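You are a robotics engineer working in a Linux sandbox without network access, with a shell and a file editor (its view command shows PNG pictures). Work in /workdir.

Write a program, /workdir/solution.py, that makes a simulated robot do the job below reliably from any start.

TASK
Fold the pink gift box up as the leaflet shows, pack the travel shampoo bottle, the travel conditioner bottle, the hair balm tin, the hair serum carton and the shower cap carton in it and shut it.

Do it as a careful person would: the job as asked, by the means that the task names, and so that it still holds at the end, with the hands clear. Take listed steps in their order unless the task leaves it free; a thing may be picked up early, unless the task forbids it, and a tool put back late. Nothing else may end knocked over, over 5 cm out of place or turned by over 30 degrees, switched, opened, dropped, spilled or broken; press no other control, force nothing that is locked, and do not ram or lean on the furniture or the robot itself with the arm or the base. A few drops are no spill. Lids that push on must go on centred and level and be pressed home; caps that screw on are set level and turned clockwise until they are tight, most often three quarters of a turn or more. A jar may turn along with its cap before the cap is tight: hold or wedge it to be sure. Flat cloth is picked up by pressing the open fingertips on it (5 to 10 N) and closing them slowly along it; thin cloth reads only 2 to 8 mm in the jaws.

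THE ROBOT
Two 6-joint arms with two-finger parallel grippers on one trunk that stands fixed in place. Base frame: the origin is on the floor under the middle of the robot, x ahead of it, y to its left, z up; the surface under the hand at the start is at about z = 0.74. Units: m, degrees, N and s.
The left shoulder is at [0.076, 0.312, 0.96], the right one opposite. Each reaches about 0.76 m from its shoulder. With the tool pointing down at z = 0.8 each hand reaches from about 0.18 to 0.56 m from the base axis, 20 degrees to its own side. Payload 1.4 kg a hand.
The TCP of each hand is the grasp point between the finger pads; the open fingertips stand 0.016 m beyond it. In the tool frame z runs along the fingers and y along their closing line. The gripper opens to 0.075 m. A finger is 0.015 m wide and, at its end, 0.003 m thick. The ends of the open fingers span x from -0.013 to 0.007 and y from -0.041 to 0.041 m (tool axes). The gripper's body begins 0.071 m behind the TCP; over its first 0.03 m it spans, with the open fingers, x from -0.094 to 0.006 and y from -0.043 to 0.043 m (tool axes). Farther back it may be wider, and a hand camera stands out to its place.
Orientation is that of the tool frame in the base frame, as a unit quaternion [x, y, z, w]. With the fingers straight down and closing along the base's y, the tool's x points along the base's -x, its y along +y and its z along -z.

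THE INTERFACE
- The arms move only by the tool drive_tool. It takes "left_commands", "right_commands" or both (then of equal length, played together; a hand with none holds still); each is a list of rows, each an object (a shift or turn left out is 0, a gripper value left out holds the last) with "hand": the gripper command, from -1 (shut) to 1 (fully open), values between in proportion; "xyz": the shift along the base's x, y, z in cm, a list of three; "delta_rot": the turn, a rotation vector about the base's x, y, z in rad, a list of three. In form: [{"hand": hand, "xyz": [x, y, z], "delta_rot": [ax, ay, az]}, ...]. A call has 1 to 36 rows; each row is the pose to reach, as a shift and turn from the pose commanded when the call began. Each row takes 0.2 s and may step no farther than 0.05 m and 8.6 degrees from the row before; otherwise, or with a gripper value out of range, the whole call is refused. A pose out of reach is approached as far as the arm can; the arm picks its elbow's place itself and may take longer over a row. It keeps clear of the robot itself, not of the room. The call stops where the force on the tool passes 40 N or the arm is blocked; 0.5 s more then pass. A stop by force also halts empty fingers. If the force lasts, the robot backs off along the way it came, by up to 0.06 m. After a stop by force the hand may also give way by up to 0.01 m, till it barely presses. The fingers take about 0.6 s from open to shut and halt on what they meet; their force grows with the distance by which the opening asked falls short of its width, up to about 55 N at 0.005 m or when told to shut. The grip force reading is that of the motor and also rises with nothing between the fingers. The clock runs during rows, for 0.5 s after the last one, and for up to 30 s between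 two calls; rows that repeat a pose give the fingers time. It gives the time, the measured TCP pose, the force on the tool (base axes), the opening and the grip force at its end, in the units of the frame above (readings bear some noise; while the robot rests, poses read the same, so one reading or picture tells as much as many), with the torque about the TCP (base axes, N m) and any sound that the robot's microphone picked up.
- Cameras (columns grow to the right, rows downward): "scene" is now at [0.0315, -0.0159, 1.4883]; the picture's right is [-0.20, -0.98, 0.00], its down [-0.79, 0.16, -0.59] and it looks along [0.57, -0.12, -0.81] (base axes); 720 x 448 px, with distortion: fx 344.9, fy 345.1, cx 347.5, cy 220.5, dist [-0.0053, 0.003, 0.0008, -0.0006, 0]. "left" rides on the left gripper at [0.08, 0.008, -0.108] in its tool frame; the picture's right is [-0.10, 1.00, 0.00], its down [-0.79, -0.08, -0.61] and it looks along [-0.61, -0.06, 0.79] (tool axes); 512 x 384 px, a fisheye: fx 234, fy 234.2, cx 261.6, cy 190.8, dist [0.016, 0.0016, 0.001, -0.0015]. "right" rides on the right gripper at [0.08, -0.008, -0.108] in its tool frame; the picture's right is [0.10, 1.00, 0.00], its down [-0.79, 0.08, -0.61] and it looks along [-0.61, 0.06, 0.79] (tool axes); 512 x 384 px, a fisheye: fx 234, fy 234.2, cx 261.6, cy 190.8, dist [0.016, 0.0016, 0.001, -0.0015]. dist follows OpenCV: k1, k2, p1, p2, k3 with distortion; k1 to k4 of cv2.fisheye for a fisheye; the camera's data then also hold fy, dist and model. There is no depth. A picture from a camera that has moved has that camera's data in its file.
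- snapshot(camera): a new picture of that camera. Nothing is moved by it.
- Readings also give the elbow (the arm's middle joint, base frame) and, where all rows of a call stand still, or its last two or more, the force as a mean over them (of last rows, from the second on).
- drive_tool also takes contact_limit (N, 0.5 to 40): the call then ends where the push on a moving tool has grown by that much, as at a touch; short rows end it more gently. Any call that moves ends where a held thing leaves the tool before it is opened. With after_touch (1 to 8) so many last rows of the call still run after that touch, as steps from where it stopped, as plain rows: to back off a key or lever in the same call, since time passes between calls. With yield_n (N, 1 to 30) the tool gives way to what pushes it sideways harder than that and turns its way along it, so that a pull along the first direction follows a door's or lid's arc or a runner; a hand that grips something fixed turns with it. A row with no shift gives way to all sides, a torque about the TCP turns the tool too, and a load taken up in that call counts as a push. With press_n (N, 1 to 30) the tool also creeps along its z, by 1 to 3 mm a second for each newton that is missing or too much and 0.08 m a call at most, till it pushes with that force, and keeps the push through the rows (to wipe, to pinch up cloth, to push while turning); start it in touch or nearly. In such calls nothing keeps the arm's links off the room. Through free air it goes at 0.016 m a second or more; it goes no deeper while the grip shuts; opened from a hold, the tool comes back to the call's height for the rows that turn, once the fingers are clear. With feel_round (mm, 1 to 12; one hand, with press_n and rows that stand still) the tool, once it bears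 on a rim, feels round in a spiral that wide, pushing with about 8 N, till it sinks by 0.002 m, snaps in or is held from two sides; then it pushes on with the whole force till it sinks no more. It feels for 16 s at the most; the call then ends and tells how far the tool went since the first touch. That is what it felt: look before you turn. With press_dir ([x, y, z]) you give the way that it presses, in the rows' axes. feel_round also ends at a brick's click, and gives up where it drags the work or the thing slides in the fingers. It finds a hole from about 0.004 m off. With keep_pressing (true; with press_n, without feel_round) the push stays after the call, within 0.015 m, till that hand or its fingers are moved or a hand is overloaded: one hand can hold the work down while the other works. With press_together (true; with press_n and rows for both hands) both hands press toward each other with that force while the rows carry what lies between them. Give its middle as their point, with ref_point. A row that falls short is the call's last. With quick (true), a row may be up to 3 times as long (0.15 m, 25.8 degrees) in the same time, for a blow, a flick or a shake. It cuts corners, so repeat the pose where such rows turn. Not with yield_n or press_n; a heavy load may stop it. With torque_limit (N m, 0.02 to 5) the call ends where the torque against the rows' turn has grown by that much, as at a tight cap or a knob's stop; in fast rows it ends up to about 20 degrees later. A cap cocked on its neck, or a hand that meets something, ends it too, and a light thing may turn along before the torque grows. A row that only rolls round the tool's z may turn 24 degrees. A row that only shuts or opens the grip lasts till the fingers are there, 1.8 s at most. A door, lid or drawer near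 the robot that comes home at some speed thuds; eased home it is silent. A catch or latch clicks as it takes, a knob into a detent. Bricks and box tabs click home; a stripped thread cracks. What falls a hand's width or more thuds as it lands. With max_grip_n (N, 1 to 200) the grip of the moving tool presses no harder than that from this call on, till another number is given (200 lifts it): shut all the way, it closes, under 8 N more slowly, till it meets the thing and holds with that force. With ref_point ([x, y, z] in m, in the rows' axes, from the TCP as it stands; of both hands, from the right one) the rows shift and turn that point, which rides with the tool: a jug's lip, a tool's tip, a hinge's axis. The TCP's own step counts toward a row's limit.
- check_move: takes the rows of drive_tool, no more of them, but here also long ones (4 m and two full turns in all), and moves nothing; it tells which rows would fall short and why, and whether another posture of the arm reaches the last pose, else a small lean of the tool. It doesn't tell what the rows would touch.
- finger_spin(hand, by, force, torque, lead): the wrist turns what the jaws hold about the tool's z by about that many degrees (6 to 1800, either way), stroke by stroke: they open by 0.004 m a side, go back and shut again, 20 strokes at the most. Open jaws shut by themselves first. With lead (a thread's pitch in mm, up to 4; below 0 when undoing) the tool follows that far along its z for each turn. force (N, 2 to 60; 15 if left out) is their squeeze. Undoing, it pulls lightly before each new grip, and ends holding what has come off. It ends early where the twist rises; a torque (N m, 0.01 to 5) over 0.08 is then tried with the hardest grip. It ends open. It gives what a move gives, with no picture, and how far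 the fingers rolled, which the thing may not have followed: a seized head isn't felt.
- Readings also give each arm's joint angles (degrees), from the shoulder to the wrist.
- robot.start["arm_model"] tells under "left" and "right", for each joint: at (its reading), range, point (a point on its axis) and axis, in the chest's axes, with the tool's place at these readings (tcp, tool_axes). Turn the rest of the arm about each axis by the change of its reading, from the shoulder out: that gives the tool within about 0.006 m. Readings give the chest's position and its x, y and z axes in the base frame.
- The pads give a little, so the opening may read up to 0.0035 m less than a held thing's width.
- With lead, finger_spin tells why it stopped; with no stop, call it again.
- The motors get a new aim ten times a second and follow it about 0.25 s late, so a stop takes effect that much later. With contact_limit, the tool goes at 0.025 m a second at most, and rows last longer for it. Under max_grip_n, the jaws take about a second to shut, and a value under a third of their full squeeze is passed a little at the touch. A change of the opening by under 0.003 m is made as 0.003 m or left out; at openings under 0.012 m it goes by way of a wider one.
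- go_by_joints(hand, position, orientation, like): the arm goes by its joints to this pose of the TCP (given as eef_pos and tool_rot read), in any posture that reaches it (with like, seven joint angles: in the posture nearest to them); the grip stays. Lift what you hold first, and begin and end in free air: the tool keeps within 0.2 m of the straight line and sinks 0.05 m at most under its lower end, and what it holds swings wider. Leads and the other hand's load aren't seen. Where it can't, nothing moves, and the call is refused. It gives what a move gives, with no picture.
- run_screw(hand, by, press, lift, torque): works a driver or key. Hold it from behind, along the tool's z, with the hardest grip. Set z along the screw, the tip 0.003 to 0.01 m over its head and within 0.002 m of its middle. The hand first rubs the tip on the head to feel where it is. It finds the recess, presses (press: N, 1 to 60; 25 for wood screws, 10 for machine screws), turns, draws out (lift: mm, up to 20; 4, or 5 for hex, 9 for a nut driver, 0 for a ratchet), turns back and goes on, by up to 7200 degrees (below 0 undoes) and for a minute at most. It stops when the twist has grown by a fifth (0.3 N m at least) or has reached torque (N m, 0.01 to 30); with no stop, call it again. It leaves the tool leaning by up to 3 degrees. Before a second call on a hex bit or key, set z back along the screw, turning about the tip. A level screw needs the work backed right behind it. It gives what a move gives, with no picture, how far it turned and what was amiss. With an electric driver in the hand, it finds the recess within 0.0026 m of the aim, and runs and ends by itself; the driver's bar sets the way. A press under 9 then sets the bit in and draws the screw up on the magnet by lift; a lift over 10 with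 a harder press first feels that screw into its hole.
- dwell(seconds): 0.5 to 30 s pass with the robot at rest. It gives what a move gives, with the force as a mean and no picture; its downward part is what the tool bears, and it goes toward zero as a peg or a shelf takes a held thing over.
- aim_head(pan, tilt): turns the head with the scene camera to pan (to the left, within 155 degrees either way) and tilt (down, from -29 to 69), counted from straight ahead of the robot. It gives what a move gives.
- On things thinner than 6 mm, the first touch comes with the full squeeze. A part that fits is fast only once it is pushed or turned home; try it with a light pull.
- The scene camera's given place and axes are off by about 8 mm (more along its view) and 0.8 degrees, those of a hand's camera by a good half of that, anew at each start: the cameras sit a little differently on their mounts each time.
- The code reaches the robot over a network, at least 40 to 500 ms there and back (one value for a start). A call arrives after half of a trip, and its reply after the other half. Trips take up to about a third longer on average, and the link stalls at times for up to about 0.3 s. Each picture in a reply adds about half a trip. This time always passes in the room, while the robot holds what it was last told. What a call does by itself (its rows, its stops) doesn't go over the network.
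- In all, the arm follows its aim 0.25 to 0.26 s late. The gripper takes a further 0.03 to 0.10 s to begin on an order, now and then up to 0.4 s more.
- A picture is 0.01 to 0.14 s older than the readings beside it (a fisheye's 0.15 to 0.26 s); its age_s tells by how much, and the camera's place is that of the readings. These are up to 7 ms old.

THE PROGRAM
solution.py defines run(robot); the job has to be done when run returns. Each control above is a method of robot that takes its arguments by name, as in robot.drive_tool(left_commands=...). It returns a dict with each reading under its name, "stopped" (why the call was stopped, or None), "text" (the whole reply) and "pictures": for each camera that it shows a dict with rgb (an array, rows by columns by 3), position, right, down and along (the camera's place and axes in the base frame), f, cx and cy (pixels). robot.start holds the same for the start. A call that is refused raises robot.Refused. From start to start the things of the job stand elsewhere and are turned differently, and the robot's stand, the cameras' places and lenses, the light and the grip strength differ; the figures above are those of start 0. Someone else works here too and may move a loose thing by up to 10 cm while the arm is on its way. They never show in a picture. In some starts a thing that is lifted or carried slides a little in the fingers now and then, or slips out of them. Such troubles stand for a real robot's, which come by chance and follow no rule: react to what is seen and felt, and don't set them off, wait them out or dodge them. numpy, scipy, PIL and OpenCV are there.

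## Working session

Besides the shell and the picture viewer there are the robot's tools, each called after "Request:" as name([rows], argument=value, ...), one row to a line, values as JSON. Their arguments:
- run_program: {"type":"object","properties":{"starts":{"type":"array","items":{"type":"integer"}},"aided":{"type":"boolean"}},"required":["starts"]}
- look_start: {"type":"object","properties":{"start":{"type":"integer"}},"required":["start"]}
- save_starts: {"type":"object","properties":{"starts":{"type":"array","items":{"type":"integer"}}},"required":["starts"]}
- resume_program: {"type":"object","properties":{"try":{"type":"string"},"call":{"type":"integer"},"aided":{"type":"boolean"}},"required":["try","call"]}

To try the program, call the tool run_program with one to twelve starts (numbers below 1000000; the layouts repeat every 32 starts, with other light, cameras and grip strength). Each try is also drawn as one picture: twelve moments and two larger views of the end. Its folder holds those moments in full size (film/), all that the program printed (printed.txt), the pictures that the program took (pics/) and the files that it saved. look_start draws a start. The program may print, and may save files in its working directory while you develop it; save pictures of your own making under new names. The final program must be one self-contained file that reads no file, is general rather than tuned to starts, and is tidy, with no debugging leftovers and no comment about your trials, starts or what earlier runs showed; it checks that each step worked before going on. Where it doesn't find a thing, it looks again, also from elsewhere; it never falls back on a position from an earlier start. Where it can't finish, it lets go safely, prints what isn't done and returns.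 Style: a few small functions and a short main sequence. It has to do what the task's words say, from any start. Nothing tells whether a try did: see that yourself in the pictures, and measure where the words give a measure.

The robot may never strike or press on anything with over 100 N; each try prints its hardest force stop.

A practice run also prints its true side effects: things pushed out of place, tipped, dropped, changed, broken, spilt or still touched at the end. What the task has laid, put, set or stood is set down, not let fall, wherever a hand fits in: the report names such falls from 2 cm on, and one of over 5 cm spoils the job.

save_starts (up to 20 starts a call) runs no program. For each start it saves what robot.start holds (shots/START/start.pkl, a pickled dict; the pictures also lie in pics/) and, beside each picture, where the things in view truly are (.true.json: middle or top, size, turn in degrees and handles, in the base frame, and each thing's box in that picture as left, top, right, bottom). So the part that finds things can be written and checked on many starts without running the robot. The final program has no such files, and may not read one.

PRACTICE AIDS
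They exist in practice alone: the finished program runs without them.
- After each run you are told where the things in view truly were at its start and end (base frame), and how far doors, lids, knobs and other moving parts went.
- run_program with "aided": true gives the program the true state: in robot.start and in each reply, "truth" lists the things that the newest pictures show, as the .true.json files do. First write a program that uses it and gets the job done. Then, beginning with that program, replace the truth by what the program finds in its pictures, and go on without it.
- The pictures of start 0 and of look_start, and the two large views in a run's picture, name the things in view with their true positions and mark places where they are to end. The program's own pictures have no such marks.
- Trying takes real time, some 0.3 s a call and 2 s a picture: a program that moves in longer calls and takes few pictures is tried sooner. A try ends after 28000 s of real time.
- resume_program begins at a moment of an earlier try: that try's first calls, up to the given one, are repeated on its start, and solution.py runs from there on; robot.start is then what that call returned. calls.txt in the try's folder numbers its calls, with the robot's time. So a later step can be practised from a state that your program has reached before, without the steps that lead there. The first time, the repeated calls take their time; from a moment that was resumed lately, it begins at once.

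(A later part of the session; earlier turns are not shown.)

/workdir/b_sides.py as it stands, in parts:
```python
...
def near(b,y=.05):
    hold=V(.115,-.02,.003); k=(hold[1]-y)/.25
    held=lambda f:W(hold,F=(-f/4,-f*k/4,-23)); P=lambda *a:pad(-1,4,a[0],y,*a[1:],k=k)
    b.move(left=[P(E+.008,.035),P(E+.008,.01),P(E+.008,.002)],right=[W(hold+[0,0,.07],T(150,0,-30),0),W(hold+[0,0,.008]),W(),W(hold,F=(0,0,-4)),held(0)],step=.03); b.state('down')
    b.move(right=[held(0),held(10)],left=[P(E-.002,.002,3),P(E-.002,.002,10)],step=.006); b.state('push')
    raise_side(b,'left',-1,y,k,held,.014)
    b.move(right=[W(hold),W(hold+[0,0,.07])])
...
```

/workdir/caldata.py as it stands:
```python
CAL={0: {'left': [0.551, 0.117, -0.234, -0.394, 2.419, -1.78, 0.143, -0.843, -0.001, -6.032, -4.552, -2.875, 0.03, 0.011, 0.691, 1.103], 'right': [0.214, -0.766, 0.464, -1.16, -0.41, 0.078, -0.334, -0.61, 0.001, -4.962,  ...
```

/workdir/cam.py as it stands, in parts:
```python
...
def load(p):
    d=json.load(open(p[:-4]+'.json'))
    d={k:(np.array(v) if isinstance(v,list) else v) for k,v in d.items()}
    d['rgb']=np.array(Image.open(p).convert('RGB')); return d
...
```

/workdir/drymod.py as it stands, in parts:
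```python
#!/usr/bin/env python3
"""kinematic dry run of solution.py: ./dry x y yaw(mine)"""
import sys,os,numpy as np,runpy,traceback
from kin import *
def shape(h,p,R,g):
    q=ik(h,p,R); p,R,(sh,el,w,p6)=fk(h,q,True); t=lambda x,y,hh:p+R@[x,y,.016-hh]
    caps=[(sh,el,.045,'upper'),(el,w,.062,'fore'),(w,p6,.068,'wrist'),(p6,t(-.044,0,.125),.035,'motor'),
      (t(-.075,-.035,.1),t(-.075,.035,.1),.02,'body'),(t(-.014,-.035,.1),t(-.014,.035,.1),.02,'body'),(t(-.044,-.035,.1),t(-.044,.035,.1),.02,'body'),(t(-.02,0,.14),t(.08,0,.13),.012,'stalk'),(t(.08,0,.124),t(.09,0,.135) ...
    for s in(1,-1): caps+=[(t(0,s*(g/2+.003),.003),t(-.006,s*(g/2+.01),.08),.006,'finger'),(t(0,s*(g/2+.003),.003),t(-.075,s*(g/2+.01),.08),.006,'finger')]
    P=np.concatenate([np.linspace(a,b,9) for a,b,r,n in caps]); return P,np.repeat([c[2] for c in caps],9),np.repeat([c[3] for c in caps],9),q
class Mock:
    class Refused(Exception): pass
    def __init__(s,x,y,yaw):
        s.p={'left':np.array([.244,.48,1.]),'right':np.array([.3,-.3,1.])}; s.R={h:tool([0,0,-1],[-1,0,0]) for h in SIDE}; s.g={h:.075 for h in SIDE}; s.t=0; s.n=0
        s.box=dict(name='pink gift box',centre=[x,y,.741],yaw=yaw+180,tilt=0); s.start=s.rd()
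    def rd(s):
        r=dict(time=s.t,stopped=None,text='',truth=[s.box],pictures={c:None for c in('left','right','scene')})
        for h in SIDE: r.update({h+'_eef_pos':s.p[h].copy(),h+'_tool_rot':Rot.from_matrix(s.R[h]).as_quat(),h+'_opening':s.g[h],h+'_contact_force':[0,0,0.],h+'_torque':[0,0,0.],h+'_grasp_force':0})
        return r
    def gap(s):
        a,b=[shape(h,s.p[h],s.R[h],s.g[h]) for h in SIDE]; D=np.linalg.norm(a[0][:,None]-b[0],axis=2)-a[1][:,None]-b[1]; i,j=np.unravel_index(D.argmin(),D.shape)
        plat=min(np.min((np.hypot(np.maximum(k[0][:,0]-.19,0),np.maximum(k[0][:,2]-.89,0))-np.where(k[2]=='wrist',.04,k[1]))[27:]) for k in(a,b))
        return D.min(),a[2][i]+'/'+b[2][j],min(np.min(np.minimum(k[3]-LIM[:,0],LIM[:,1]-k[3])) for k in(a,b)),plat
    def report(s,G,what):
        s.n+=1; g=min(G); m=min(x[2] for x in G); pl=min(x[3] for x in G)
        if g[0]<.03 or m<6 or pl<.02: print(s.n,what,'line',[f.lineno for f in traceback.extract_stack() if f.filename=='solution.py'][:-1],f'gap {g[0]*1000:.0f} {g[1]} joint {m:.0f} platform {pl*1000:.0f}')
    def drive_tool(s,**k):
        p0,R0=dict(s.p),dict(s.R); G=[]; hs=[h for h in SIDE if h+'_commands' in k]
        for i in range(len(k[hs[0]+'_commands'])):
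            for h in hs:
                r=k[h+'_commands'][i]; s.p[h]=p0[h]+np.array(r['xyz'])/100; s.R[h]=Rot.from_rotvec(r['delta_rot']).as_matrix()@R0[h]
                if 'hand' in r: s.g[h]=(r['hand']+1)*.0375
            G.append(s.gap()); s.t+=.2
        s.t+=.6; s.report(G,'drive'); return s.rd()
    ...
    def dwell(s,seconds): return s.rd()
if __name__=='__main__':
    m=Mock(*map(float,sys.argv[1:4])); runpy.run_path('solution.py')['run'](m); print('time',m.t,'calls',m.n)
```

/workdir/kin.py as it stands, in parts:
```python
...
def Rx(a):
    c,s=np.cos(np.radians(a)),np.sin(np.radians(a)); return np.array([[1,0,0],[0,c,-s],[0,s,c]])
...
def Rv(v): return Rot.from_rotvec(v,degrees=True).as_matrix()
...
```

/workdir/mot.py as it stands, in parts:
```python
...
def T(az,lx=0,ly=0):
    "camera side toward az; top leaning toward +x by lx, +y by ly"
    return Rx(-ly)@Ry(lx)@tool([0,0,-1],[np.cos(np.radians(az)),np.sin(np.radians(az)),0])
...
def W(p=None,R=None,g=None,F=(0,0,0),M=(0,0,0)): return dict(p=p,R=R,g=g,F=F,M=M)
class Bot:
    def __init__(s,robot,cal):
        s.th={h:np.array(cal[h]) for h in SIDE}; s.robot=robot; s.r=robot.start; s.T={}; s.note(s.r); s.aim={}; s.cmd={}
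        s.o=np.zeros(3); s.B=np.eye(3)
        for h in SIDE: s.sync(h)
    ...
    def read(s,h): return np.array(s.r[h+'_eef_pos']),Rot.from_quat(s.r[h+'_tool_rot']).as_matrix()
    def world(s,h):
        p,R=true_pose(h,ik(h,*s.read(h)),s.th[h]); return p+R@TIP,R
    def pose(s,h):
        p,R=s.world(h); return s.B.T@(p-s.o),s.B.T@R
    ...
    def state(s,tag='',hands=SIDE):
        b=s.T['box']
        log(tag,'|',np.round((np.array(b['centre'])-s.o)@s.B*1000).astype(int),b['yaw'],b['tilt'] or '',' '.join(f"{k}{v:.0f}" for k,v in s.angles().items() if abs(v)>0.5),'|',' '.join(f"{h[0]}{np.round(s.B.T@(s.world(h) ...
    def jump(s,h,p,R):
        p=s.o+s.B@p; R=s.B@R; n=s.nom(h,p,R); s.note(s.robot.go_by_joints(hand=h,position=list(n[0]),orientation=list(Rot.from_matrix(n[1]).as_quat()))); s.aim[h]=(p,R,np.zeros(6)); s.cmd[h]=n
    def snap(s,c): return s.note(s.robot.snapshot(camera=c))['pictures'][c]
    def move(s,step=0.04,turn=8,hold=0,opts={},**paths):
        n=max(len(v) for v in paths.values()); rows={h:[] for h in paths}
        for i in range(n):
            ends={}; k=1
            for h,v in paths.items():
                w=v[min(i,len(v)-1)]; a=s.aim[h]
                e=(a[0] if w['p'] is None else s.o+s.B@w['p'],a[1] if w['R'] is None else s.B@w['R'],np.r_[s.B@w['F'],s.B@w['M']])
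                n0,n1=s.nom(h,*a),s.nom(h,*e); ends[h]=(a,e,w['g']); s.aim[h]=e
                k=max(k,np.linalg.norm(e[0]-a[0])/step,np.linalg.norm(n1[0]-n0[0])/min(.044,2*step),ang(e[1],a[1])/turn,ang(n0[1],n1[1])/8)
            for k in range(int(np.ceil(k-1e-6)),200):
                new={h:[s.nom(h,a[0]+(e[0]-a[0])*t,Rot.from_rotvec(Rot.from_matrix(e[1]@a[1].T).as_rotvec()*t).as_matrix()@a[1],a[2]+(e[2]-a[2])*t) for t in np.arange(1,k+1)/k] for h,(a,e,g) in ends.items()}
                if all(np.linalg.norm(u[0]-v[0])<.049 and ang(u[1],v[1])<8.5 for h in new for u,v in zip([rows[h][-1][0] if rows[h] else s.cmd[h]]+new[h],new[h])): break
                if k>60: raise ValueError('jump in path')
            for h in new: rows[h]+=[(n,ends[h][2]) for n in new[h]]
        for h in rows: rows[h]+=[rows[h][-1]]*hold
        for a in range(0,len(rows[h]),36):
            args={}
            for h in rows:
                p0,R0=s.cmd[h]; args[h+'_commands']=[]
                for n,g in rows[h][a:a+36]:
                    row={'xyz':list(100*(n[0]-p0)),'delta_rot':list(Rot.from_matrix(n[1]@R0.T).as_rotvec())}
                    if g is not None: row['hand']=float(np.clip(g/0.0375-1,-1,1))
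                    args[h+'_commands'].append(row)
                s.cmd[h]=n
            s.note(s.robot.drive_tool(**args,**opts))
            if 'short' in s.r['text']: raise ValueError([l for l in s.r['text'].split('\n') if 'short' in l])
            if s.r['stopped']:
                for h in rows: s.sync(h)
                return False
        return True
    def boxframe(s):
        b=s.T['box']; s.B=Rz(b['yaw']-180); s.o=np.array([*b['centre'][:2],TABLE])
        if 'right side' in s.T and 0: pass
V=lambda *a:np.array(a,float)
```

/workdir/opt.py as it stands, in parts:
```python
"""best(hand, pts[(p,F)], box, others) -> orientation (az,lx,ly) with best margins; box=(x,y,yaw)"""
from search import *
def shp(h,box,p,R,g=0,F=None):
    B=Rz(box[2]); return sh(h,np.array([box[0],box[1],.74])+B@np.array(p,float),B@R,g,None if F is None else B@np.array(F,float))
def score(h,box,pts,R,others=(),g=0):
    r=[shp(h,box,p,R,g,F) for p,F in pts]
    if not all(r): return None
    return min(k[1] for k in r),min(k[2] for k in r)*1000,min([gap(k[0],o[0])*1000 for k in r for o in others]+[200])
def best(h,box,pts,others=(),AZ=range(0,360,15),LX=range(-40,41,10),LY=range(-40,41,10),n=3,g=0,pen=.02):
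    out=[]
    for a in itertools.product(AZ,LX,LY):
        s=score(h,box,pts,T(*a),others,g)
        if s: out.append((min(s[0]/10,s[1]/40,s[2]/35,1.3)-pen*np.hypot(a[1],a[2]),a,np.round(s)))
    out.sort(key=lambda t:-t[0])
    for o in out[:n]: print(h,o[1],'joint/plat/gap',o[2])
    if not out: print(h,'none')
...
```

```bash
cd /workdir
cat > boxm.py <<'E'
def rect(x0,x1,y0,y1): return [(x0,y0),(x1,y0),(x1,y1),(x0,y1)]
def mirror(P): return P+[(-x,y) for x,y in P[::-1]]
PANELS={'base':(None,None,None,rect(-.0915,.0915,-.0866,.0867)),
 'FW':('base',(0,.0867),(0,1),rect(-.0915,.0915,.0867,.1357)),
 'WT':('FW',(0,.1357),(0,1),rect(-.088,.088,.1357,.1425)),
 'IW':('WT',(0,.1425),(0,1),rect(-.087,.087,.1425,.189)),
 'BW':('base',(0,-.0866),(0,-1),rect(-.0915,.0915,-.1356,-.0866)),
 'LID':('BW',(0,-.1356),(0,-1),rect(-.0873,.0873,-.2985,-.1356)),
 'FL':('LID',(0,-.2985),(0,-1),mirror([(.081,-.2985),(.07,-.338)]))}
for s,n in((-1,'R'),(1,'L')):
    flip=lambda P:[(s*x,y) for x,y in P]
    PANELS[n+'S']=('base',(s*.0915,0),(s,0),flip(rect(.0915,.141,-.0833,.0833)))
    PANELS[n+'F']=(n+'S',(0,.0833),(0,1),flip([(.0945,.0833),(.139,.0833),(.139,.125),(.13,.142),(.0945,.142)]))
    PANELS[n+'B']=(n+'S',(0,-.0833),(0,-1),flip([(.0945,-.0833),(.139,-.0833),(.139,-.121),(.128,-.138),(.0945,-.138)]))
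    PANELS[n+'W']=('LID',(s*.0873,0),(s,0),flip([(.0873,-.141),(.105,-.15),(.119,-.166),(.128,-.186),(.128,-.274),(.0873,-.287)]))
def frames(fold):
    "rotation and shift that take each panel from the flat blank to its folded place"
    out={'base':(np.eye(3),np.array([0,0,.0014]))}
    for n,(parent,at,way,_) in list(PANELS.items())[1:]:
        Q=Rv(np.cross([*way,0],[0,0,1])*fold.get(n,0)); R,t=out[parent]; at=np.array([*at,0]); out[n]=(R@Q,t+R@(at-Q@at))
    return out
E
python3 - <<'E'
s=open('dry').read()
s=s.replace("from kin import *\n","""from kin import *
exec(open('/workdir/boxm.py').read())
import cv2
from scipy.spatial import cKDTree
def fill(P,d=.004):
    P=np.array(P); g=np.stack(np.meshgrid(*[np.linspace(P[:,i].min(),P[:,i].max(),int(np.ptp(P[:,i])/d)+2) for i in(0,1)]),-1).reshape(-1,2)
    g=g[[cv2.pointPolygonTest(np.float32(P*1000),tuple(map(float,p*1000)),True)>-.5 for p in g]]; return np.c_[g,np.zeros(len(g))]
FILL={n:fill(v[3]) for n,v in PANELS.items()}; _tree={}
def boxtree(fold):
    key=tuple(sorted(fold.items()))
    if key not in _tree:
        F=frames(fold); _tree[key]=(cKDTree(np.concatenate([FILL[n]@F[n][0].T+F[n][1] for n in F])),np.concatenate([[n]*len(FILL[n]) for n in F]))
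    return _tree[key]
def handpts(g):
    P=[];N=[]
    for s in(1,-1):
        for h in np.arange(.016,.086,.005):
            for x in(-.0063-.867*h,-.003-.43*h,.006): P+=[(x,s*g/2,h),(x,s*(g/2+np.interp(h,[0,.02,.04,.07],[.003,.0066,.0137,.025])),h)]; N+=['blade']*2
    for x in np.linspace(-.094,.006,11):
        for y in np.linspace(-.055,.055,11): P.append((x,y,.087)); N.append('body')
    for x in(.06,.08,.1):
        for y in(-.02,0,.02): P.append((x,y,.11+(x-.06)*.4)); N.append('cam')
    P=np.array(P); P[:,2]=.016-P[:,2]; return P,np.array(N)
def boxgap(p,R,g,fold):
    "p = fingertip in box frame"
    P,N=handpts(g); P=p+(P-[0,0,.016])@R.T; t,M=boxtree(fold); d,j=t.query(P); out=[]
    for k in('blade','body','cam'):
        m=N==k; i=d[m].argmin(); out.append(min((d[m][i],k+'/'+M[j[m][i]]),(P[m,2].min(),k+'/table')))
    return out
""")
s=s.replace("    def report(s,G,what):\n","""    def check(s,b,h,p,R,g):
        if g is not None: s.gg[h]=g
        for (d,n),lim in zip(boxgap(b.B.T@(p-b.o),b.B.T@R,s.gg[h],b.fold),(.004,.015,.02)):
            if d<lim and n.split('/')[1] not in b.touch: s.hits[h[0]+' '+n]=min(s.hits.get(h[0]+' '+n,9),round(d*1000))
    def report(s,G,what):
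        if s.hits: print(s.n+1,'line',[f.lineno for f in traceback.extract_stack() if f.filename=='solution.py'][2:-1],s.hits); s.hits={}
""").replace("s.t=0; s.n=0","s.t=0; s.n=0; s.hits={}; s.gg=dict(s.g)").replace("'solution.py'][:-1],f'gap","'solution.py'][2:-1],f'gap")
open('drymod.py','w').write(s)
open('dry','w').write("#!/usr/bin/env python3\nfrom drymod import *\nm=Mock(*map(float,sys.argv[1:4])); runpy.run_path('solution.py')['run'](m); print('time %.0f'%m.t,'calls',m.n)\n")
s=open('mot.py').read()
s=s.replace("s.o=np.zeros(3); s.B=np.eye(3)","s.o=np.zeros(3); s.B=np.eye(3); s.fold={}; s.touch=()")
s=s.replace("            for h in new: rows[h]+=","""            if hasattr(s.robot,'check'):
                for h,(a,e,g) in ends.items():
                    for t in(.25,.5,.75,1): s.robot.check(s,h,a[0]+(e[0]-a[0])*t,Rot.from_rotvec(Rot.from_matrix(e[1]@a[1].T).as_rotvec()*t).as_matrix()@a[1],g)
            for h in new: rows[h]+=""")
s=s.replace("        if 'right side' in s.T and 0: pass\n","")
open('mot.py','w').write(s)
s=open('opt.py').read()
s=s.replace("from search import *","from search import *\nfrom drymod import boxgap")
s=s.replace("n=3,g=0,pen=.02):","n=3,g=0,pen=.02,fold=None):")
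s=s.replace("        if s: out.append((min(s[0]/10,s[1]/40,s[2]/35,1.3)-","""        if s:
            c=np.min([[k[0]*1000 for k in boxgap(np.array(p,float),T(*a),g,fold)] for p,F in pts],0) if fold else [99]*3; s=(*s,*c)
            out.append((min(s[0]/12,s[1]/35,s[2]/30,c[0]/6,c[1]/18,c[2]/25,1.3)-""").replace("'joint/plat/gap'","'joint/plat/gap/blade/body/cam'")
s=s[:s.index("if __name__")]
open('opt.py','w').write(s)
E
sed -i 's/cat kin.py caldata.py/cat kin.py boxm.py caldata.py/' mk; cat search.py; cat > tmp/o1.py <<'E'
import sys; sys.path.insert(0,'.')
from opt import *
box=(.393,-.115,-5)
ot=[shp('left',box,p,T(90,l),.06,F) for p,F,l in(((-.105,.05,0),(9,-2,0),-4),((-.09,.05,.01),(9,-2,0),12),((-.04,.05,.025),(4,-1,-8),0))]
for p in((.06,-.02),(.065,-.05),(.04,-.05)):
  print(p); best('right',box,[((*p,0.003),(-2,0,-22)),((*p,0.003),None),((*p,0.07),None)],ot,fold={'LS':85,'RS':90},pen=.005,n=4)
E
python3 tmp/o1.py
```

```text
from drymod import *
import itertools
STIFF=np.array([80,80,80,10,10,10.])
def T(az,lx=0,ly=0): return Rx(-ly)@Ry(lx)@tool([0,0,-1],[np.cos(np.radians(az)),np.sin(np.radians(az)),0])
def sh(h,p,R,g,F=None):
    q=ik(h,p-R[:,2]*.016,R)
    if q is None: return None
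    if F is not None: q=q+np.degrees(jac(h,q).T@np.r_[F,0,0,0]/STIFF)
    m=min(np.min(np.minimum(q-LIM[:,0],LIM[:,1]-q)),(q[2]-14)/2)
    if m<0: return None
    k=shape(h,*fk(h,q),g); return k,m,np.min((np.hypot(np.maximum(k[0][:,0]-.19,0),np.maximum(k[0][:,2]-.89,0))-k[1])[27:])
def gap(a,b): return (np.linalg.norm(a[0][:,None]-b[0],axis=2)-a[1][:,None]-b[1]).min()
if __name__=='__main__':
  out=[]
  for xc,yc,yaw,sl,dy in itertools.product((.35,.37,.39),(-.15,-.1,-.05,0),(-30,-20,-10,0,10,20,30),(-1,1),(0,.02)):
    if sl*yaw<0: continue
    B=Rz(yaw); o=np.array([xc,yc,.74]); K={}
    for h,s,y in(('left',sl,dy),('right',-sl,-dy)):
        for az in(90,270):
            R=T(az,6*s); r=[sh(h,o+B@[s*(u-.0375),y,z],B@R,.075,None if f==0 else B@[-s*f,0,0]) for u,z,f in((.15,.05,0),(.141,0,10),(.112,.045,3))]
            if all(r): K[h,az]=r
    for a in(90,270):
        for c in(90,270):
            if('left',a) in K and ('right',c) in K:
                l,r=K['left',a],K['right',c]
                out.append((min(gap(u[0],v[0]) for u,v in zip(l,r))*1000,min(k[1] for k in l+r),min(k[2] for k in l+r)*1000,xc,yc,yaw,sl,dy,a,c))
  out.sort(key=lambda t:-min(t[0]/3,t[1],t[2]/2))
  for t in out[:25]: print('gap %.0f joint %.0f plat %.0f'%t[:3],t[3:])
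  print()
  for t in [t for t in out if abs(t[5])<=10][:8]: print('gap %.0f joint %.0f plat %.0f'%t[:3],t[3:])
(0.06, -0.02)
right (90, 20, -20) joint/plat/gap/blade/body/cam [ 16. 215.  24.   2.   5.  67.]
right (240, 20, -40) joint/plat/gap/blade/body/cam [ 12. 228.  11.   2.   6.  12.]
right (75, 20, -20) joint/plat/gap/blade/body/cam [  6. 194.  20.   2.   6.  66.]
right (105, 20, -10) joint/plat/gap/blade/body/cam [  9. 229.   6.   1.  17.  64.]
(0.065, -0.05)
right (75, 0, -30) joint/plat/gap/blade/body/cam [  6. 124.  14.   5.  13.  74.]
right (210, -20, -40) joint/plat/gap/blade/body/cam [48. 35. 15.  5. 21. 23.]
right (90, 20, -20) joint/plat/gap/blade/body/cam [ 14. 220.  42.   2.  16.  68.]
right (180, -20, -30) joint/plat/gap/blade/body/cam [51. 40. 12.  2. 27. 26.]
(0.04, -0.05)
right (90, 20, -10) joint/plat/gap/blade/body/cam [ 16. 198.  20.   8.  15.  58.]
right (165, -10, -40) joint/plat/gap/blade/body/cam [50. 62. 22.  6. 16. 41.]
right (180, -10, -40) joint/plat/gap/blade/body/cam [50. 54. 21.  3. 15. 30.]
right (195, -10, -40) joint/plat/gap/blade/body/cam [50. 50. 16.  7. 16. 30.]
```

```bash
cd /workdir && cat > body.py <<'E'
V=lambda *a:np.array(a,float)
sind=lambda a:np.sin(np.radians(a)); cosd=lambda a:np.cos(np.radians(a))
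X=.0915; L=.0495; E=X+L; A=2*X+L
OTHER={'left':'right','right':'left'}
def pad(s,lean,x,y,z,f=0,fz=0,press=0,g=.075,k=0,m=0):
    "outer pad (m above its tip) at |x|,y,z; f push inward, fz lift; press = inner tip's push down"
    R=T(90,s*lean); ax=R[:,1]*np.sign(R[0,1]*s); F=V(-s*f,f*k,fz); N=V(0,0,-press); r=ax*g/2-R[:,2]*m
    return W(V(s*x,y,z)-r,R,g,F+N,np.cross(r,F)+np.cross(-ax*g/2,N))
def straddle(s,y,up=0,F=(0,0,0),ly=0,g=.045):
    "jaws astride a side wall, the inner tip on the base"
    R=T(90,-5*s,ly); r=-R[:,1]*np.sign(R[0,1]*s)*g/2
    return W(V(s*(X-.022),y,.003+up)-r,R,g,F,np.cross(r,F))
def raise_side(b,h,s,y,k,held,m,over=144):
    o=OTHER[h]; P=lambda lean,x,z,*a,**kw:pad(s,lean,x,y,z,*a,k=k,**kw)
    edge=lambda t,lean,f,press=0,g=.075:P(lean,X+L*cosd(t),L*sind(t)-.001,f,0,press,m=m,g=g)
    b.move(**{o:[held(8)],h:[edge(25,-3,8,2),edge(38,-11,8,3)]},turn=4); b.state('tilt')
    b.move(**{o:[held(6)],h:[edge(55,-10,7),edge(75,-4,5.5,g=.06),edge(95,0,4.5,g=.05)]},step=.008); b.state('arc')
    def on(t,f): return P(0,X+r*cosd(t)+.0014*sind(t),.0014+r*sind(t)-.0014*cosd(t),f*sind(t),f*cosd(t),g=.05)
    def where():
        p,R=b.pose(h); p=p+R[:,1]*np.sign(R[0,1]*s)*b.r[h+'_opening']/2; d=V(s*p[0]-X,p[2]-.0014)
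        return np.degrees(np.arctan2(d[1],d[0])),np.linalg.norm(d)
    f=5; a,q=where(); r=np.clip(q-.004,.024,.035)
    for t in(110,128,over,over,over):
        b.move(**{o:[held(f*sind(t))],h:[on(t,f)]},step=.008,hold=6*(t==over)); a,q=where(); b.state(f'over {t} f{f:.1f} at {a:.0f} r{q*1000:.0f}')
        f=np.clip(f+(t<over)+(.09 if t<over else .3)*(t-a),3,14)
    b.move(**{o:[held(2),held(0)],h:[on(130,.5*f),on(110,.2*f),on(90,0),P(0,X+.018,.04,g=.05),P(0,X+.018,.075,g=.05)]},step=.015); b.state('free')
    b.fold['RS' if s<0 else 'LS']=85
def far(b,top=45,push=8,y=-.05,yh=.05):
    hold=V(-.125,yh,.003); k=(yh-y)/.266
    P=lambda x,z,*a,lean=5,g=.06,m=0:pad(1,lean,x,y,z,*a,k=k,g=g,m=m)
    held=lambda f:W(hold,F=(f/4,-f*k/4,-23))
    arc=lambda t,up:P(A*cosd(t)-X,A*sind(t),push*cosd(t)+sind(t),cosd(t)-push*sind(t)+up,lean=5-t/2.7)
    b.move(left=[W(hold+[0,0,.04],T(90,0,5),0),W(hold+[0,0,.008]),W(),W(hold,F=(0,0,-4)),held(0)],right=[P(E+.008,.04),P(E+.008,.008),P(E+.008,.003),P(E+.008,0,0,-3)],step=.03); b.state('down')
    for i in range(3):
        b.move(left=[held(0),held(push)],right=[P(E,0,3,-3),P(E,0,push,-3)],step=.006)
        b.move(left=[held(push)],right=[arc(t,2.5) for t in np.linspace(0,top,7)[1:]],hold=12); b.state('up')
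        if np.linalg.norm(b.world('right')[0]-b.aim['right'][0])<.025: break
        b.move(left=[held(0)],right=[P(E-.02,.15,lean=-5),P(E+.015,.06),P(E+.012,.008),P(E+.01,.003),P(E+.008,0,0,-3)]); b.state('again')
    b.move(left=[held(push)],right=[arc(t,0) for t in np.linspace(top,12,5)[1:]]); b.state('back')
    b.move(left=[held(0)],right=[P(A*cosd(12)-X,A*sind(12),lean=2),P(E+.012,.045,lean=4,g=.075),P(E+.012,.02,lean=7,g=.075),P(E+.01,.008,lean=7,g=.075)],step=.015); b.state('under')
    b.move(left=[held(0),held(7)],right=[P(E-.002,.009,3,lean=7,g=.075),P(E-.002,.009,7,lean=7,g=.075)],step=.006); b.state('push')
    raise_side(b,'right',1,y,k,held,.015)
    b.move(left=[W(hold),W(hold+[0,0,.03])],step=.008); b.state('released')
def near(b,y=.05,yh=-.04):
    k=(yh-y)/.21; H=lambda *a:straddle(1,yh,*a,ly=-10)
    held=lambda f:H(0,V(-f/4,-f*k/4,-22)); P=lambda *a:pad(-1,2,a[0],y,*a[1:],k=k)
    b.move(left=[P(E+.01,.035),P(E+.01,.02),P(E+.01,.01),P(E+.01,.003),P(E+.01,0,0,-3)],right=[H(.07),H(.008),H(.004),H(0,V(0,0,-4)),held(0)],step=.03); b.state('down')
    b.move(right=[held(0),held(8)],left=[P(E-.002,.001,3,-2),P(E-.002,.001,8,-2)],step=.006); b.state('push')
    raise_side(b,'left',-1,y,k,held,.013)
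    b.move(right=[H(),H(.07)]); b.state('sides')
def run(robot):
    b=Bot(robot,CAL[0]); b.boxframe(); b.snap('scene')
    b.jump('left',V(-.1,.15,.1),T(90)); b.jump('right',V(.1,-.05,.08),T(90))
    far(b); b.boxframe(); near(b); b.snap('scene')
E
./mk && ./dry .393 -.115 -4
```

```text
27 drive line [199, 166] gap 11 finger/cam joint 15 platform 88
28 drive line [199, 167] gap 9 finger/cam joint 15 platform 108
29 drive line [199, 174] gap 13 finger/cam joint 15 platform 118
time 75 calls 35
```

```bash
cd /workdir && sed -i 's/def near(b,y=.05,yh=-.04)/def near(b,y=.05,yh=-.05)/; s/straddle(1,yh,\*a,ly=-10)/straddle(1,yh,*a,ly=-15)/' body.py && ./mk && ./dry .393 -.115 -4
```

```text
27 drive line [199, 166] gap 9 finger/cam joint 18 platform 89
28 drive line [199, 167] gap 9 finger/cam joint 18 platform 108
time 75 calls 35
```

Request:
resume_program(try="018_start0", call=7, aided=true)

```text
start 0: the program ran to its end; ended at 16 s after 3 calls; force stops 0; side effects: none; picture: runs/042_start0/film.png
truly, at the start (base frame, m): pink gift box middle [0.461, -0.174, 0.741], turned 164.0 degrees; travel shampoo bottle middle [0.52, 0.21, 0.75], turned -56.0 degrees; pink gift box inside top [0.461, -0.176, 0.743], turned 164.0 degrees; travel conditioner bottle middle [0.324, 0.156, 0.75], turned 165.0 degrees; hair balm tin middle [0.475, 0.343, 0.75], turned 72.0 degrees; hair serum carton middle [0.641, 0.108, 0.75], turned 29.0 degrees; shower cap carton middle [0.51, 0.11, 0.749], turned -103.0 degrees; pink gift box right side middle [0.35, -0.141, 0.741], turned to 0.0 degrees (shut 90.0, open 0.0); pink gift box right front ear middle [0.381, -0.034, 0.741], turned to -0.0 degrees (shut 90.0, open 0.0); pink gift box right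 back ear middle [0.319, -0.248, 0.741], turned to 0.0 degrees (shut 90.0, open 0.0); pink gift box front wall middle [0.492, -0.067, 0.741], turned to -0.0 degrees (shut 90.0, open 0.0); pink gift box wall top middle [0.5, -0.04, 0.741], turned to -0.0 degrees (shut 90.0, open 0.0); pink gift box inner wall middle [0.508, -0.014, 0.741], turned to 0.0 degrees (shut 90.0, open 0.0); pink gift box back wall middle [0.43, -0.281, 0.741], turned to -0.0 degrees (shut 90.0, open 0.0); pink gift box right lid wing middle [0.298, -0.356, 0.741], turned to 0.0 degrees (shut 90.0, open 0.0); pink gift box left side middle [0.573, -0.207, 0.741], turned to 0.0 degrees (shut 90.0, open 0.0)
truly, at the end (base frame, m): pink gift box middle [0.393, -0.115, 0.742], turned 176.0 degrees; travel shampoo bottle middle [0.52, 0.21, 0.75], turned -56.0 degrees; pink gift box inside top [0.393, -0.116, 0.743], turned 176.0 degrees; travel conditioner bottle middle [0.324, 0.156, 0.75], turned 165.0 degrees; hair serum carton middle [0.641, 0.108, 0.75], turned 29.0 degrees; shower cap carton middle [0.51, 0.11, 0.749], turned -103.0 degrees; pink gift box left side middle [0.508, -0.124, 0.742], turned to 0.1 degrees (shut 90.0, open 0.0); pink gift box left back ear middle [0.5, -0.234, 0.742], turned to 0.0 degrees (shut 90.0, open 0.0); pink gift box right front ear middle [0.286, 0.006, 0.742], turned to 0.0 degrees (shut 90.0, open 0.0); pink gift box back wall middle [0.384, -0.226, 0.742], turned to -0.1 degrees (shut 90.0, open 0.0); pink gift box wall top middle [0.404, 0.024, 0.742], turned to -0.1 degrees (shut 90.0, open 0.0); pink gift box inner wall middle [0.406, 0.051, 0.742], turned to 0.2 degrees (shut 90.0, open 0.0); pink gift box front wall middle [0.401, -0.004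, 0.742], turned to -0.0 degrees (shut 90.0, open 0.0); pink gift box right side middle [0.277, -0.106, 0.742], turned to 0.1 degrees (shut 90.0, open 0.0); pink gift box left front ear middle [0.517, -0.012, 0.742], turned to 0.0 degrees (shut 90.0, open 0.0); pink gift box left lid wing middle [0.481, -0.343, 0.742], turned to 0.2 degrees (shut 90.0, open 0.0)
truly, parts that move: pink gift box right side turns from 90 (shut) to 0 (open) degrees: 0 at the start, 0 to 0.1 on the way, 0.1 at the end; pink gift box right front ear turns from 90 (shut) to 0 (open) degrees: -0 at the start, -0 to -0 on the way, 0 at the end; pink gift box right back ear turns from 90 (shut) to 0 (open) degrees: 0 at the start, 0 to 0 on the way, 0 at the end; pink gift box front wall turns from 90 (shut) to 0 (open) degrees: -0 at the start, -0 to -0 on the way, -0 at the end; pink gift box wall top turns from 90 (shut) to 0 (open) degrees: -0 at the start, -0.1 to -0 on the way, -0.1 at the end; pink gift box inner wall turns from 90 (shut) to 0 (open) degrees: 0 at the start, 0 to 0.2 on the way, 0.2 at the end; pink gift box back wall turns from 90 (shut) to 0 (open) degrees: -0 at the start, -0.1 to -0 on the way, -0.1 at the end; pink gift box right lid wing turns from 90 (shut) to 0 (open) degrees: 0 at the start, 0 to 0.3 on the way, 0.3 at the end
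TypeError('Robot.__getattr__.<locals>.call() takes 0 positional arguments but 5 were given') [207, 204, 183, 130]
```

```bash
cd /workdir && ./show -p scene -w 700; cat runs/042*/printed.txt
```

```text
2 pics
TypeError('Robot.__getattr__.<locals>.call() takes 0 positional arguments but 5 were given') [207, 204, 183, 130]
```

```bash
cd /workdir && sed -i "s/if hasattr(s.robot,'check'):/if type(s.robot).__name__=='Mock':/" mot.py && python3 - <<'E'
s=open('body.py').read()
a=s.index("def run(robot)")
s=s[:a]+'''def earpt(s,e,t,R,f=0,gap=0,up=0,r=.04,z=.026):
    d=V(-s*sind(t),e*cosd(t),0); n=V(s*cosd(t),e*sind(t),0)
    C=np.array([(x,y*w,-h) for h,w,xs in((0,.003,(.006,-.006)),(.02,.0066,(.006,-.0236))) for x in xs for y in(1,-1)])@R.T
    c=C[np.argsort(C@n)[:3]].mean(0)
    return W(V(s*(X+.002),e*.0833,z+up)+d*(r-c@d)+n*(.0014+gap-(C@n).min()),R,0,-n*f)
def ear(b,h,s,e,R,over=152):
    P=lambda t,*a,**k:earpt(s,e,t,R,*a,**k); name=('R' if s<0 else 'L')+('F' if e>0 else 'B'); b.touch=(name,)
    b.move(**{h:[P(0,gap=.02,up=.05),P(0,gap=.02)]})
    f=lambda t:1.2+t/100
    b.move(**{h:[P(t,f(t)) for t in(0,25,50,75,100,120,135)]},step=.02); b.state('ear 135'); more=0
    for i in range(3):
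        b.move(**{h:[P(over,f(over)+more)]},hold=6); n=V(s*cosd(over),e*sind(over),0)
        lag=(b.pose(h)[0]-P(over)['p'])@n; b.state(f'lag {lag*1000:.0f}'); more=np.clip(more+120*lag,-1.5,3)
    b.move(**{h:[P(135,1),P(115),P(95),P(75),P(70,gap=.005,up=.05)]},step=.02); b.fold[name]=90; b.touch=(); b.state('ear free')
'''+s[a:]
open('body.py','w').write(s)
E
./mk; cat > tmp/o1.py <<'E'
import sys; sys.path.insert(0,'.')
from opt import *
import solution as S
box=(.393,-.115,-5)
def ears(h,s,e,ot,fold,AZ=range(0,360,15)):
    out=[]
    for a in itertools.product(AZ,range(-30,31,10),range(-30,31,10)):
        R=T(*a); ws=[S.earpt(s,e,t,R,2.5) for t in(0,50,100,155)]
        sc=score(h,box,[(w['p'],w['F']) for w in ws],R,ot)
        if sc:
            c=np.min([[k[0]*1000 for k in boxgap(w['p'],R,0,{**fold,('R' if s<0 else 'L')+('F' if e>0 else 'B'):t+40 if t<100 else 180})] for w,t in zip(ws,(0,50,100,155))],0)
            wedge=max(0,max((R[:,0]@np.array([s*np.cos(np.radians(t)),e*np.sin(np.radians(t)),0])) for t in(100,150)))
            out.append((min(sc[0]/14,sc[1]/35,sc[2]/30,c[0]/5,1.3)-.012*np.hypot(a[1],a[2])-.4*wedge,a,np.round([*sc,*c,wedge*10])))
    out.sort(key=lambda t:-t[0]); print(h,s,e)
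    for o in out[:4]: print('  ',o[1],o[2])
for Rh,ph in((T(150,0,-25),(0,-.06,.003)),):
  ot=[shp('right',box,ph,Rh,0,(0,0,-20))]; print(ot[0][1:],boxgap(np.array(ph),Rh,0,{'LS':85,'RS':85}))
  for s in(-1,1): ears('left',s,1,ot,{'LS':85,'RS':85})
ot=[shp('left',box,(0,.07,.003),T(180,0,15),.04,(0,0,-20))]; print(ot[0][1:])
for s in(-1,1): ears('right',s,-1,ot,{'LS':85,'RS':85})
E
python3 tmp/o1.py
```

```text
(np.float64(50.79203279051047), np.float64(0.07976843233791833)) [(np.float64(0.00994798378609537), 'blade/base'), (np.float64(0.02186609284050437), 'body/LB'), (np.float64(0.06760754298258843), 'cam/RS')]
left -1 1
   (240, 10, 0) [19. 60. 44. 20. 55. 87.  0.]
   (240, 0, 10) [18. 45. 67. 16. 57. 91.  0.]
   (240, 0, 0) [16. 40. 45. 17. 62. 85.  0.]
   (240, 10, 10) [22. 65. 68. 20. 55. 94.  0.]
left 1 1
   (240, -10, 10) [ 24. 172.  53.   9.  61.  87.   0.]
   (225, -10, 10) [ 22. 157.  73.  10.  62.  86.   2.]
   (240, -20, 10) [ 22. 151.  53.  15.  56.  82.   0.]
   (240, -10, 20) [ 24. 175.  77.   6.  55.  89.   0.]
(np.float64(28.193264800551248), np.float64(0.0828400155470809))
right -1 -1
   (105, 0, 0) [19. 49. 71. 17. 62. 85.  0.]
   (105, 0, -10) [25. 48. 87. 16. 58. 93.  0.]
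   (105, 10, 0) [22. 63. 54. 18. 56. 83.  0.]
   (120, 10, 0) [36. 56. 74. 20. 55. 87.  0.]
right 1 -1
   (105, 0, -20) [ 33. 196.  51.   7.  52.  97.   0.]
   (150, 0, 0) [ 30. 156.  38.  11.  62.  89.   5.]
   (90, 10, -10) [ 17. 205.  40.  13.  52.  89.   0.]
   (135, -10, -10) [ 41. 148.  43.  10.  62.  87.   2.]
```

```bash
cd /workdir && python3 - <<'E'
import json
d=json.load(open('shots/0/pics/000_scene.true.json'))
d=d if isinstance(d,list) else d.get('things',d)
for t in d:
    if 'box' in t['name']: print({k:v for k,v in t.items() if k not in('box','open','shut','now')})
E
```

```text
{'name': 'pink gift box', 'centre': [0.461, -0.174, 0.741], 'size': [0.183, 0.173, 0.003], 'yaw': 164.0, 'tilt': 0, 'foot_top_z': [0.74, 0.743]}
{'name': 'pink gift box inside', 'top': [0.461, -0.176, 0.743], 'size': [0.156, 0.136], 'yaw': 164.0}
{'name': 'pink gift box right side', 'centre': [0.35, -0.141, 0.741], 'moves': 'turns', 'axis': [0.28, 0.96, 0.0], 'pivot': [0.373, -0.148, 0.741], 'shut_open': [90.0, 0.0]}
{'name': 'pink gift box right front ear', 'centre': [0.381, -0.034, 0.741], 'handles': [[0.392, -0.013, 0.741]], 'moves': 'turns', 'axis': [0.96, -0.28, 0.0], 'pivot': [0.373, -0.061, 0.741], 'shut_open': [90.0, 0.0]}
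{'name': 'pink gift box right back ear', 'centre': [0.319, -0.248, 0.741], 'handles': [[0.317, -0.269, 0.741]], 'moves': 'turns', 'axis': [-0.96, 0.28, 0.0], 'pivot': [0.326, -0.221, 0.741], 'shut_open': [90.0, 0.0]}
{'name': 'pink gift box front wall', 'centre': [0.492, -0.067, 0.741], 'moves': 'turns', 'axis': [0.96, -0.28, 0.0], 'pivot': [0.486, -0.091, 0.741], 'shut_open': [90.0, 0.0]}
{'name': 'pink gift box wall top', 'centre': [0.5, -0.04, 0.741], 'moves': 'turns', 'axis': [0.96, -0.28, 0.0], 'pivot': [0.499, -0.044, 0.741], 'shut_open': [90.0, 0.0]}
{'name': 'pink gift box inner wall', 'centre': [0.508, -0.014, 0.741], 'handles': [[0.512, 0.001, 0.741]], 'moves': 'turns', 'axis': [0.96, -0.28, 0.0], 'pivot': [0.501, -0.037, 0.741], 'shut_open': [90.0, 0.0]}
{'name': 'pink gift box back wall', 'centre': [0.43, -0.281, 0.741], 'moves': 'turns', 'axis': [-0.96, 0.28, 0.0], 'pivot': [0.437, -0.257, 0.741], 'shut_open': [90.0, 0.0]}
{'name': 'pink gift box right lid wing', 'centre': [0.298, -0.356, 0.741], 'handles': [[0.281, -0.363, 0.741]], 'moves': 'turns', 'axis': [0.28, 0.96, 0.0], 'pivot': [0.317, -0.358, 0.741], 'shut_open': [90.0, 0.0]}
{'name': 'pink gift box left side', 'centre': [0.573, -0.207, 0.741], 'moves': 'turns', 'axis': [-0.28, -0.96, 0.0], 'pivot': [0.549, -0.2, 0.741], 'shut_open': [90.0, 0.0]}
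```

```bash
cd /workdir && python3 - <<'E'
s=open('body.py').read()
a=s.index("def run(robot)")
s=s[:a]+'''def press(b,h,p,R,f=20):
    b.move(**{h:[W(p+[0,0,.07],R,0),W(p+[0,0,.008]),W(),W(p,F=(0,0,-4)),W(p,F=(0,0,-f))]},step=.03)
def lift(b,h,up=.08):
    p=b.B.T@(b.aim[h][0]-b.o); b.move(**{h:[W(p),W(p+[0,0,up])]})
def front_ears(b):
    b.move(left=[W(V(-.11,.14,.09),T(90))]); b.move(left=[W(V(-.11,.14,.09),T(165)),W(V(-.11,.14,.09),T(240,5,5))])
    press(b,'right',V(0,-.06,.003),T(150,0,-25))
    ear(b,'left',-1,1,T(240,5,5)); ear(b,'left',1,1,T(240,-12,10)); lift(b,'right')
def chain(tf,tt,r):
    "point on the inner wall's outer face, and the way into that face"
    u=lambda t:V(0,cosd(t),sind(t)); n=u(tf+tt+90)
    return V(0,.0867,.0014)+.049*u(tf)+.0068*u(tf+tt/2)+r*u(tf+tt)-.0014*n,n
def front(b,x=-.02,yh=-.03,m=.017):
    def grip(pitch=0,F=(0,0,0),up=0,g=0):
        Q=Rx(pitch); c=V(0,-.0866,0); return W(c+Q@(V(X,yh,.006+up)-c),Q@T(90,0,-15),g,F)
    def lead(p,lean,g,F,m=0):
        R=T(180,0,lean); ax=R[:,1]*np.sign(R[1,1]); r=-ax*(g/2+(.003+.19*m if m else 0))-R[:,2]*m
        return W(p+[x,0,0]-r,R,g,F,np.cross(r,F))
    b.touch=('FW','WT','IW')
    b.move(right=[grip(up=.065,g=.045),grip(up=.003,g=.045),grip(),W(),W(),grip(7)],left=[W(V(x,.15,.09),T(180,0,22)),W(V(x,.21,.06)),W(V(x,.21,.012))],step=.025); b.state('pitched')
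    edge=lambda tf,tt,F:lead(chain(tf,tt,.0465)[0],22,0,V(0,*F),m)
    b.move(left=[edge(13,4,(-2,0)),edge(13,4,(-3.5,0))],step=.008); b.state('push')
    b.move(left=[edge(13,6,(-3.5,1))],right=[grip(),grip(0,(0,2,-15))]); b.state('level')
    b.move(left=[edge(30,20,(-3,1)),edge(50,30,(-3,0))],step=.012); b.state('edge')
    for tf,tt,lean,g,F in((70,36,22,.0,(-3.5,-1)),(88,45,22,.02,(-3.5,-2.5)),(90,72,22,.045,(-3,-4)),(90,100,22,.04,(-2,-5)),(90,130,20,.034,(-2,-5)),(90,155,12,.022,(-3,-3)),(90,180,0,0,(-4,0))):
        p=chain(tf,tt,.03)[0]; b.move(left=[lead(p+[0,.004*(g==0 and tt>90),0],lean,g,V(0,*F))],step=.01,hold=3*(tt==180)); b.state(f'{tf} {tt}')
    p=V(x,.0833,.02); b.move(left=[W(p),W(p,g=.03),W(),W(p+[0,0,.06])]); b.state('open')
    b.move(right=[grip(),grip(g=.03),W(),grip(up=.07,g=.03)]); b.state('front'); b.touch=(); b.fold.update(FW=90,WT=90,IW=90)
def run(robot):
    b=Bot(robot,CAL[0]); b.boxframe(); b.snap('scene')
    b.jump('left',V(-.1,.15,.1),T(90)); b.jump('right',V(.1,-.05,.08),T(90))
    far(b); b.boxframe(); near(b); b.boxframe(); b.snap('scene'); front_ears(b); b.snap('scene'); b.boxframe(); front(b); b.snap('scene')
'''
open('body.py','w').write(s)
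E
./mk && ./dry .393 -.115 -4
```

```text
27 drive line [199, 166] gap 9 finger/cam joint 18 platform 89
28 drive line [199, 167] gap 9 finger/cam joint 18 platform 108
52 line [234] {'r blade/LS': 2}
54 line [237] {'r blade/LS': 2}
61 drive line [240] gap 8 body/cam joint 15 platform 83
62 drive line [240] gap -6 body/cam joint 15 platform 84
63 drive line [241] gap 1 body/cam joint 15 platform 84
64 line [242] {'r blade/LS': 2}
64 drive line [242] gap 9 body/cam joint 15 platform 106
time 130 calls 64
```

```bash
cd /workdir && sed -i 's/def front(b,x=-.02,yh=-.03/def front(b,x=-.04,yh=-.05/' body.py && ./mk && ./dry .393 -.115 -4
```

```text
27 drive line [199, 166] gap 9 finger/cam joint 18 platform 89
28 drive line [199, 167] gap 9 finger/cam joint 18 platform 108
52 line [234] {'r blade/LS': 2}
54 line [237] {'r blade/LS': 2}
62 line [240] {'l blade/RF': 2}
62 drive line [240] gap 14 body/cam joint 18 platform 64
63 line [241] {'l blade/RF': 2}
64 line [242] {'r blade/LS': 2}
time 130 calls 64
```

Request:
resume_program(try="018_start0", call=7, aided=true)

```text
start 0: the program ran to its end; ended at 123 s after 61 calls; force stops 0; side effects: none; picture: runs/043_start0/film.png
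truly, at the start (base frame, m): pink gift box middle [0.461, -0.174, 0.741], turned 164.0 degrees; travel shampoo bottle middle [0.52, 0.21, 0.75], turned -56.0 degrees; pink gift box inside top [0.461, -0.176, 0.743], turned 164.0 degrees; travel conditioner bottle middle [0.324, 0.156, 0.75], turned 165.0 degrees; hair balm tin middle [0.475, 0.343, 0.75], turned 72.0 degrees; hair serum carton middle [0.641, 0.108, 0.75], turned 29.0 degrees; shower cap carton middle [0.51, 0.11, 0.749], turned -103.0 degrees; pink gift box right side middle [0.35, -0.141, 0.741], turned to 0.0 degrees (shut 90.0, open 0.0); pink gift box right front ear middle [0.381, -0.034, 0.741], turned to -0.0 degrees (shut 90.0, open 0.0); pink gift box right back ear middle [0.319, -0.248, 0.741], turned to 0.0 degrees (shut 90.0, open 0.0); pink gift box front wall middle [0.492, -0.067, 0.741], turned to -0.0 degrees (shut 90.0, open 0.0); pink gift box wall top middle [0.5, -0.04, 0.741], turned to -0.0 degrees (shut 90.0, open 0.0); pink gift box inner wall middle [0.508, -0.014, 0.741], turned to 0.0 degrees (shut 90.0, open 0.0); pink gift box back wall middle [0.43, -0.281, 0.741], turned to -0.0 degrees (shut 90.0, open 0.0); pink gift box right lid wing middle [0.298, -0.356, 0.741], turned to 0.0 degrees (shut 90.0, open 0.0); pink gift box left side middle [0.573, -0.207, 0.741], turned to 0.0 degrees (shut 90.0, open 0.0)
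truly, at the end (base frame, m): pink gift box middle [0.404, -0.112, 0.741], turned 171.0 degrees; travel shampoo bottle middle [0.52, 0.21, 0.75], turned -56.0 degrees; pink gift box inside top [0.403, -0.114, 0.743], turned 171.0 degrees; travel conditioner bottle middle [0.324, 0.156, 0.75], turned 165.0 degrees; hair serum carton middle [0.641, 0.108, 0.75], turned 29.0 degrees; shower cap carton middle [0.51, 0.11, 0.749], turned -103.0 degrees; pink gift box right front ear middle [0.33, 0.014, 0.766], turned to 5.5 degrees (shut 90.0, open 0.0); pink gift box front wall middle [0.422, -0.003, 0.742], turned to 0.1 degrees (shut 90.0, open 0.0); pink gift box left side middle [0.518, -0.131, 0.742], turned to 0.3 degrees (shut 90.0, open 0.0); pink gift box left back ear middle [0.5, -0.24, 0.742], turned to 1.3 degrees (shut 90.0, open 0.0); pink gift box wall top middle [0.426, 0.025, 0.742], turned to 0.8 degrees (shut 90.0, open 0.0); pink gift box right side middle [0.309, -0.097, 0.766], turned to 79.0 degrees (shut 90.0, open 0.0); pink gift box inner wall middle [0.431, 0.052, 0.743], turned to 1.2 degrees (shut 90.0, open 0.0); pink gift box back wall middle [0.386, -0.222, 0.742], turned to 0.1 degrees (shut 90.0, open 0.0); pink gift box left front ear middle [0.536, -0.02, 0.742], turned to 0.2 degrees (shut 90.0, open 0.0); pink gift box left lid wing middle [0.473, -0.347, 0.742], turned to 0.2 degrees (shut 90.0, open 0.0)
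truly, parts that move: pink gift box right side turns from 90 (shut) to 0 (open) degrees: 0 at the start, -0.2 to 136.5 on the way, 79 at the end; pink gift box right front ear turns from 90 (shut) to 0 (open) degrees: -0 at the start, -4.1 to 16.7 on the way, 5.5 at the end; pink gift box right back ear turns from 90 (shut) to 0 (open) degrees: 0 at the start, -4.1 to 0.4 on the way, -1.2 at the end; pink gift box front wall turns from 90 (shut) to 0 (open) degrees: -0 at the start, -4.3 to 1.5 on the way, 0.1 at the end; pink gift box wall top turns from 90 (shut) to 0 (open) degrees: -0 at the start, -0.1 to 1.8 on the way, 0.8 at the end; pink gift box inner wall turns from 90 (shut) to 0 (open) degrees: 0 at the start, 0 to 1.6 on the way, 1.2 at the end; pink gift box back wall turns from 90 (shut) to 0 (open) degrees: -0 at the start, -0.1 to 10.9 on the way, 0.1 at the end; pink gift box right lid wing turns from 90 (shut) to 0 (open) degrees: 0 at the start, 0 to 0.3 on the way, 0.3 at the end
```

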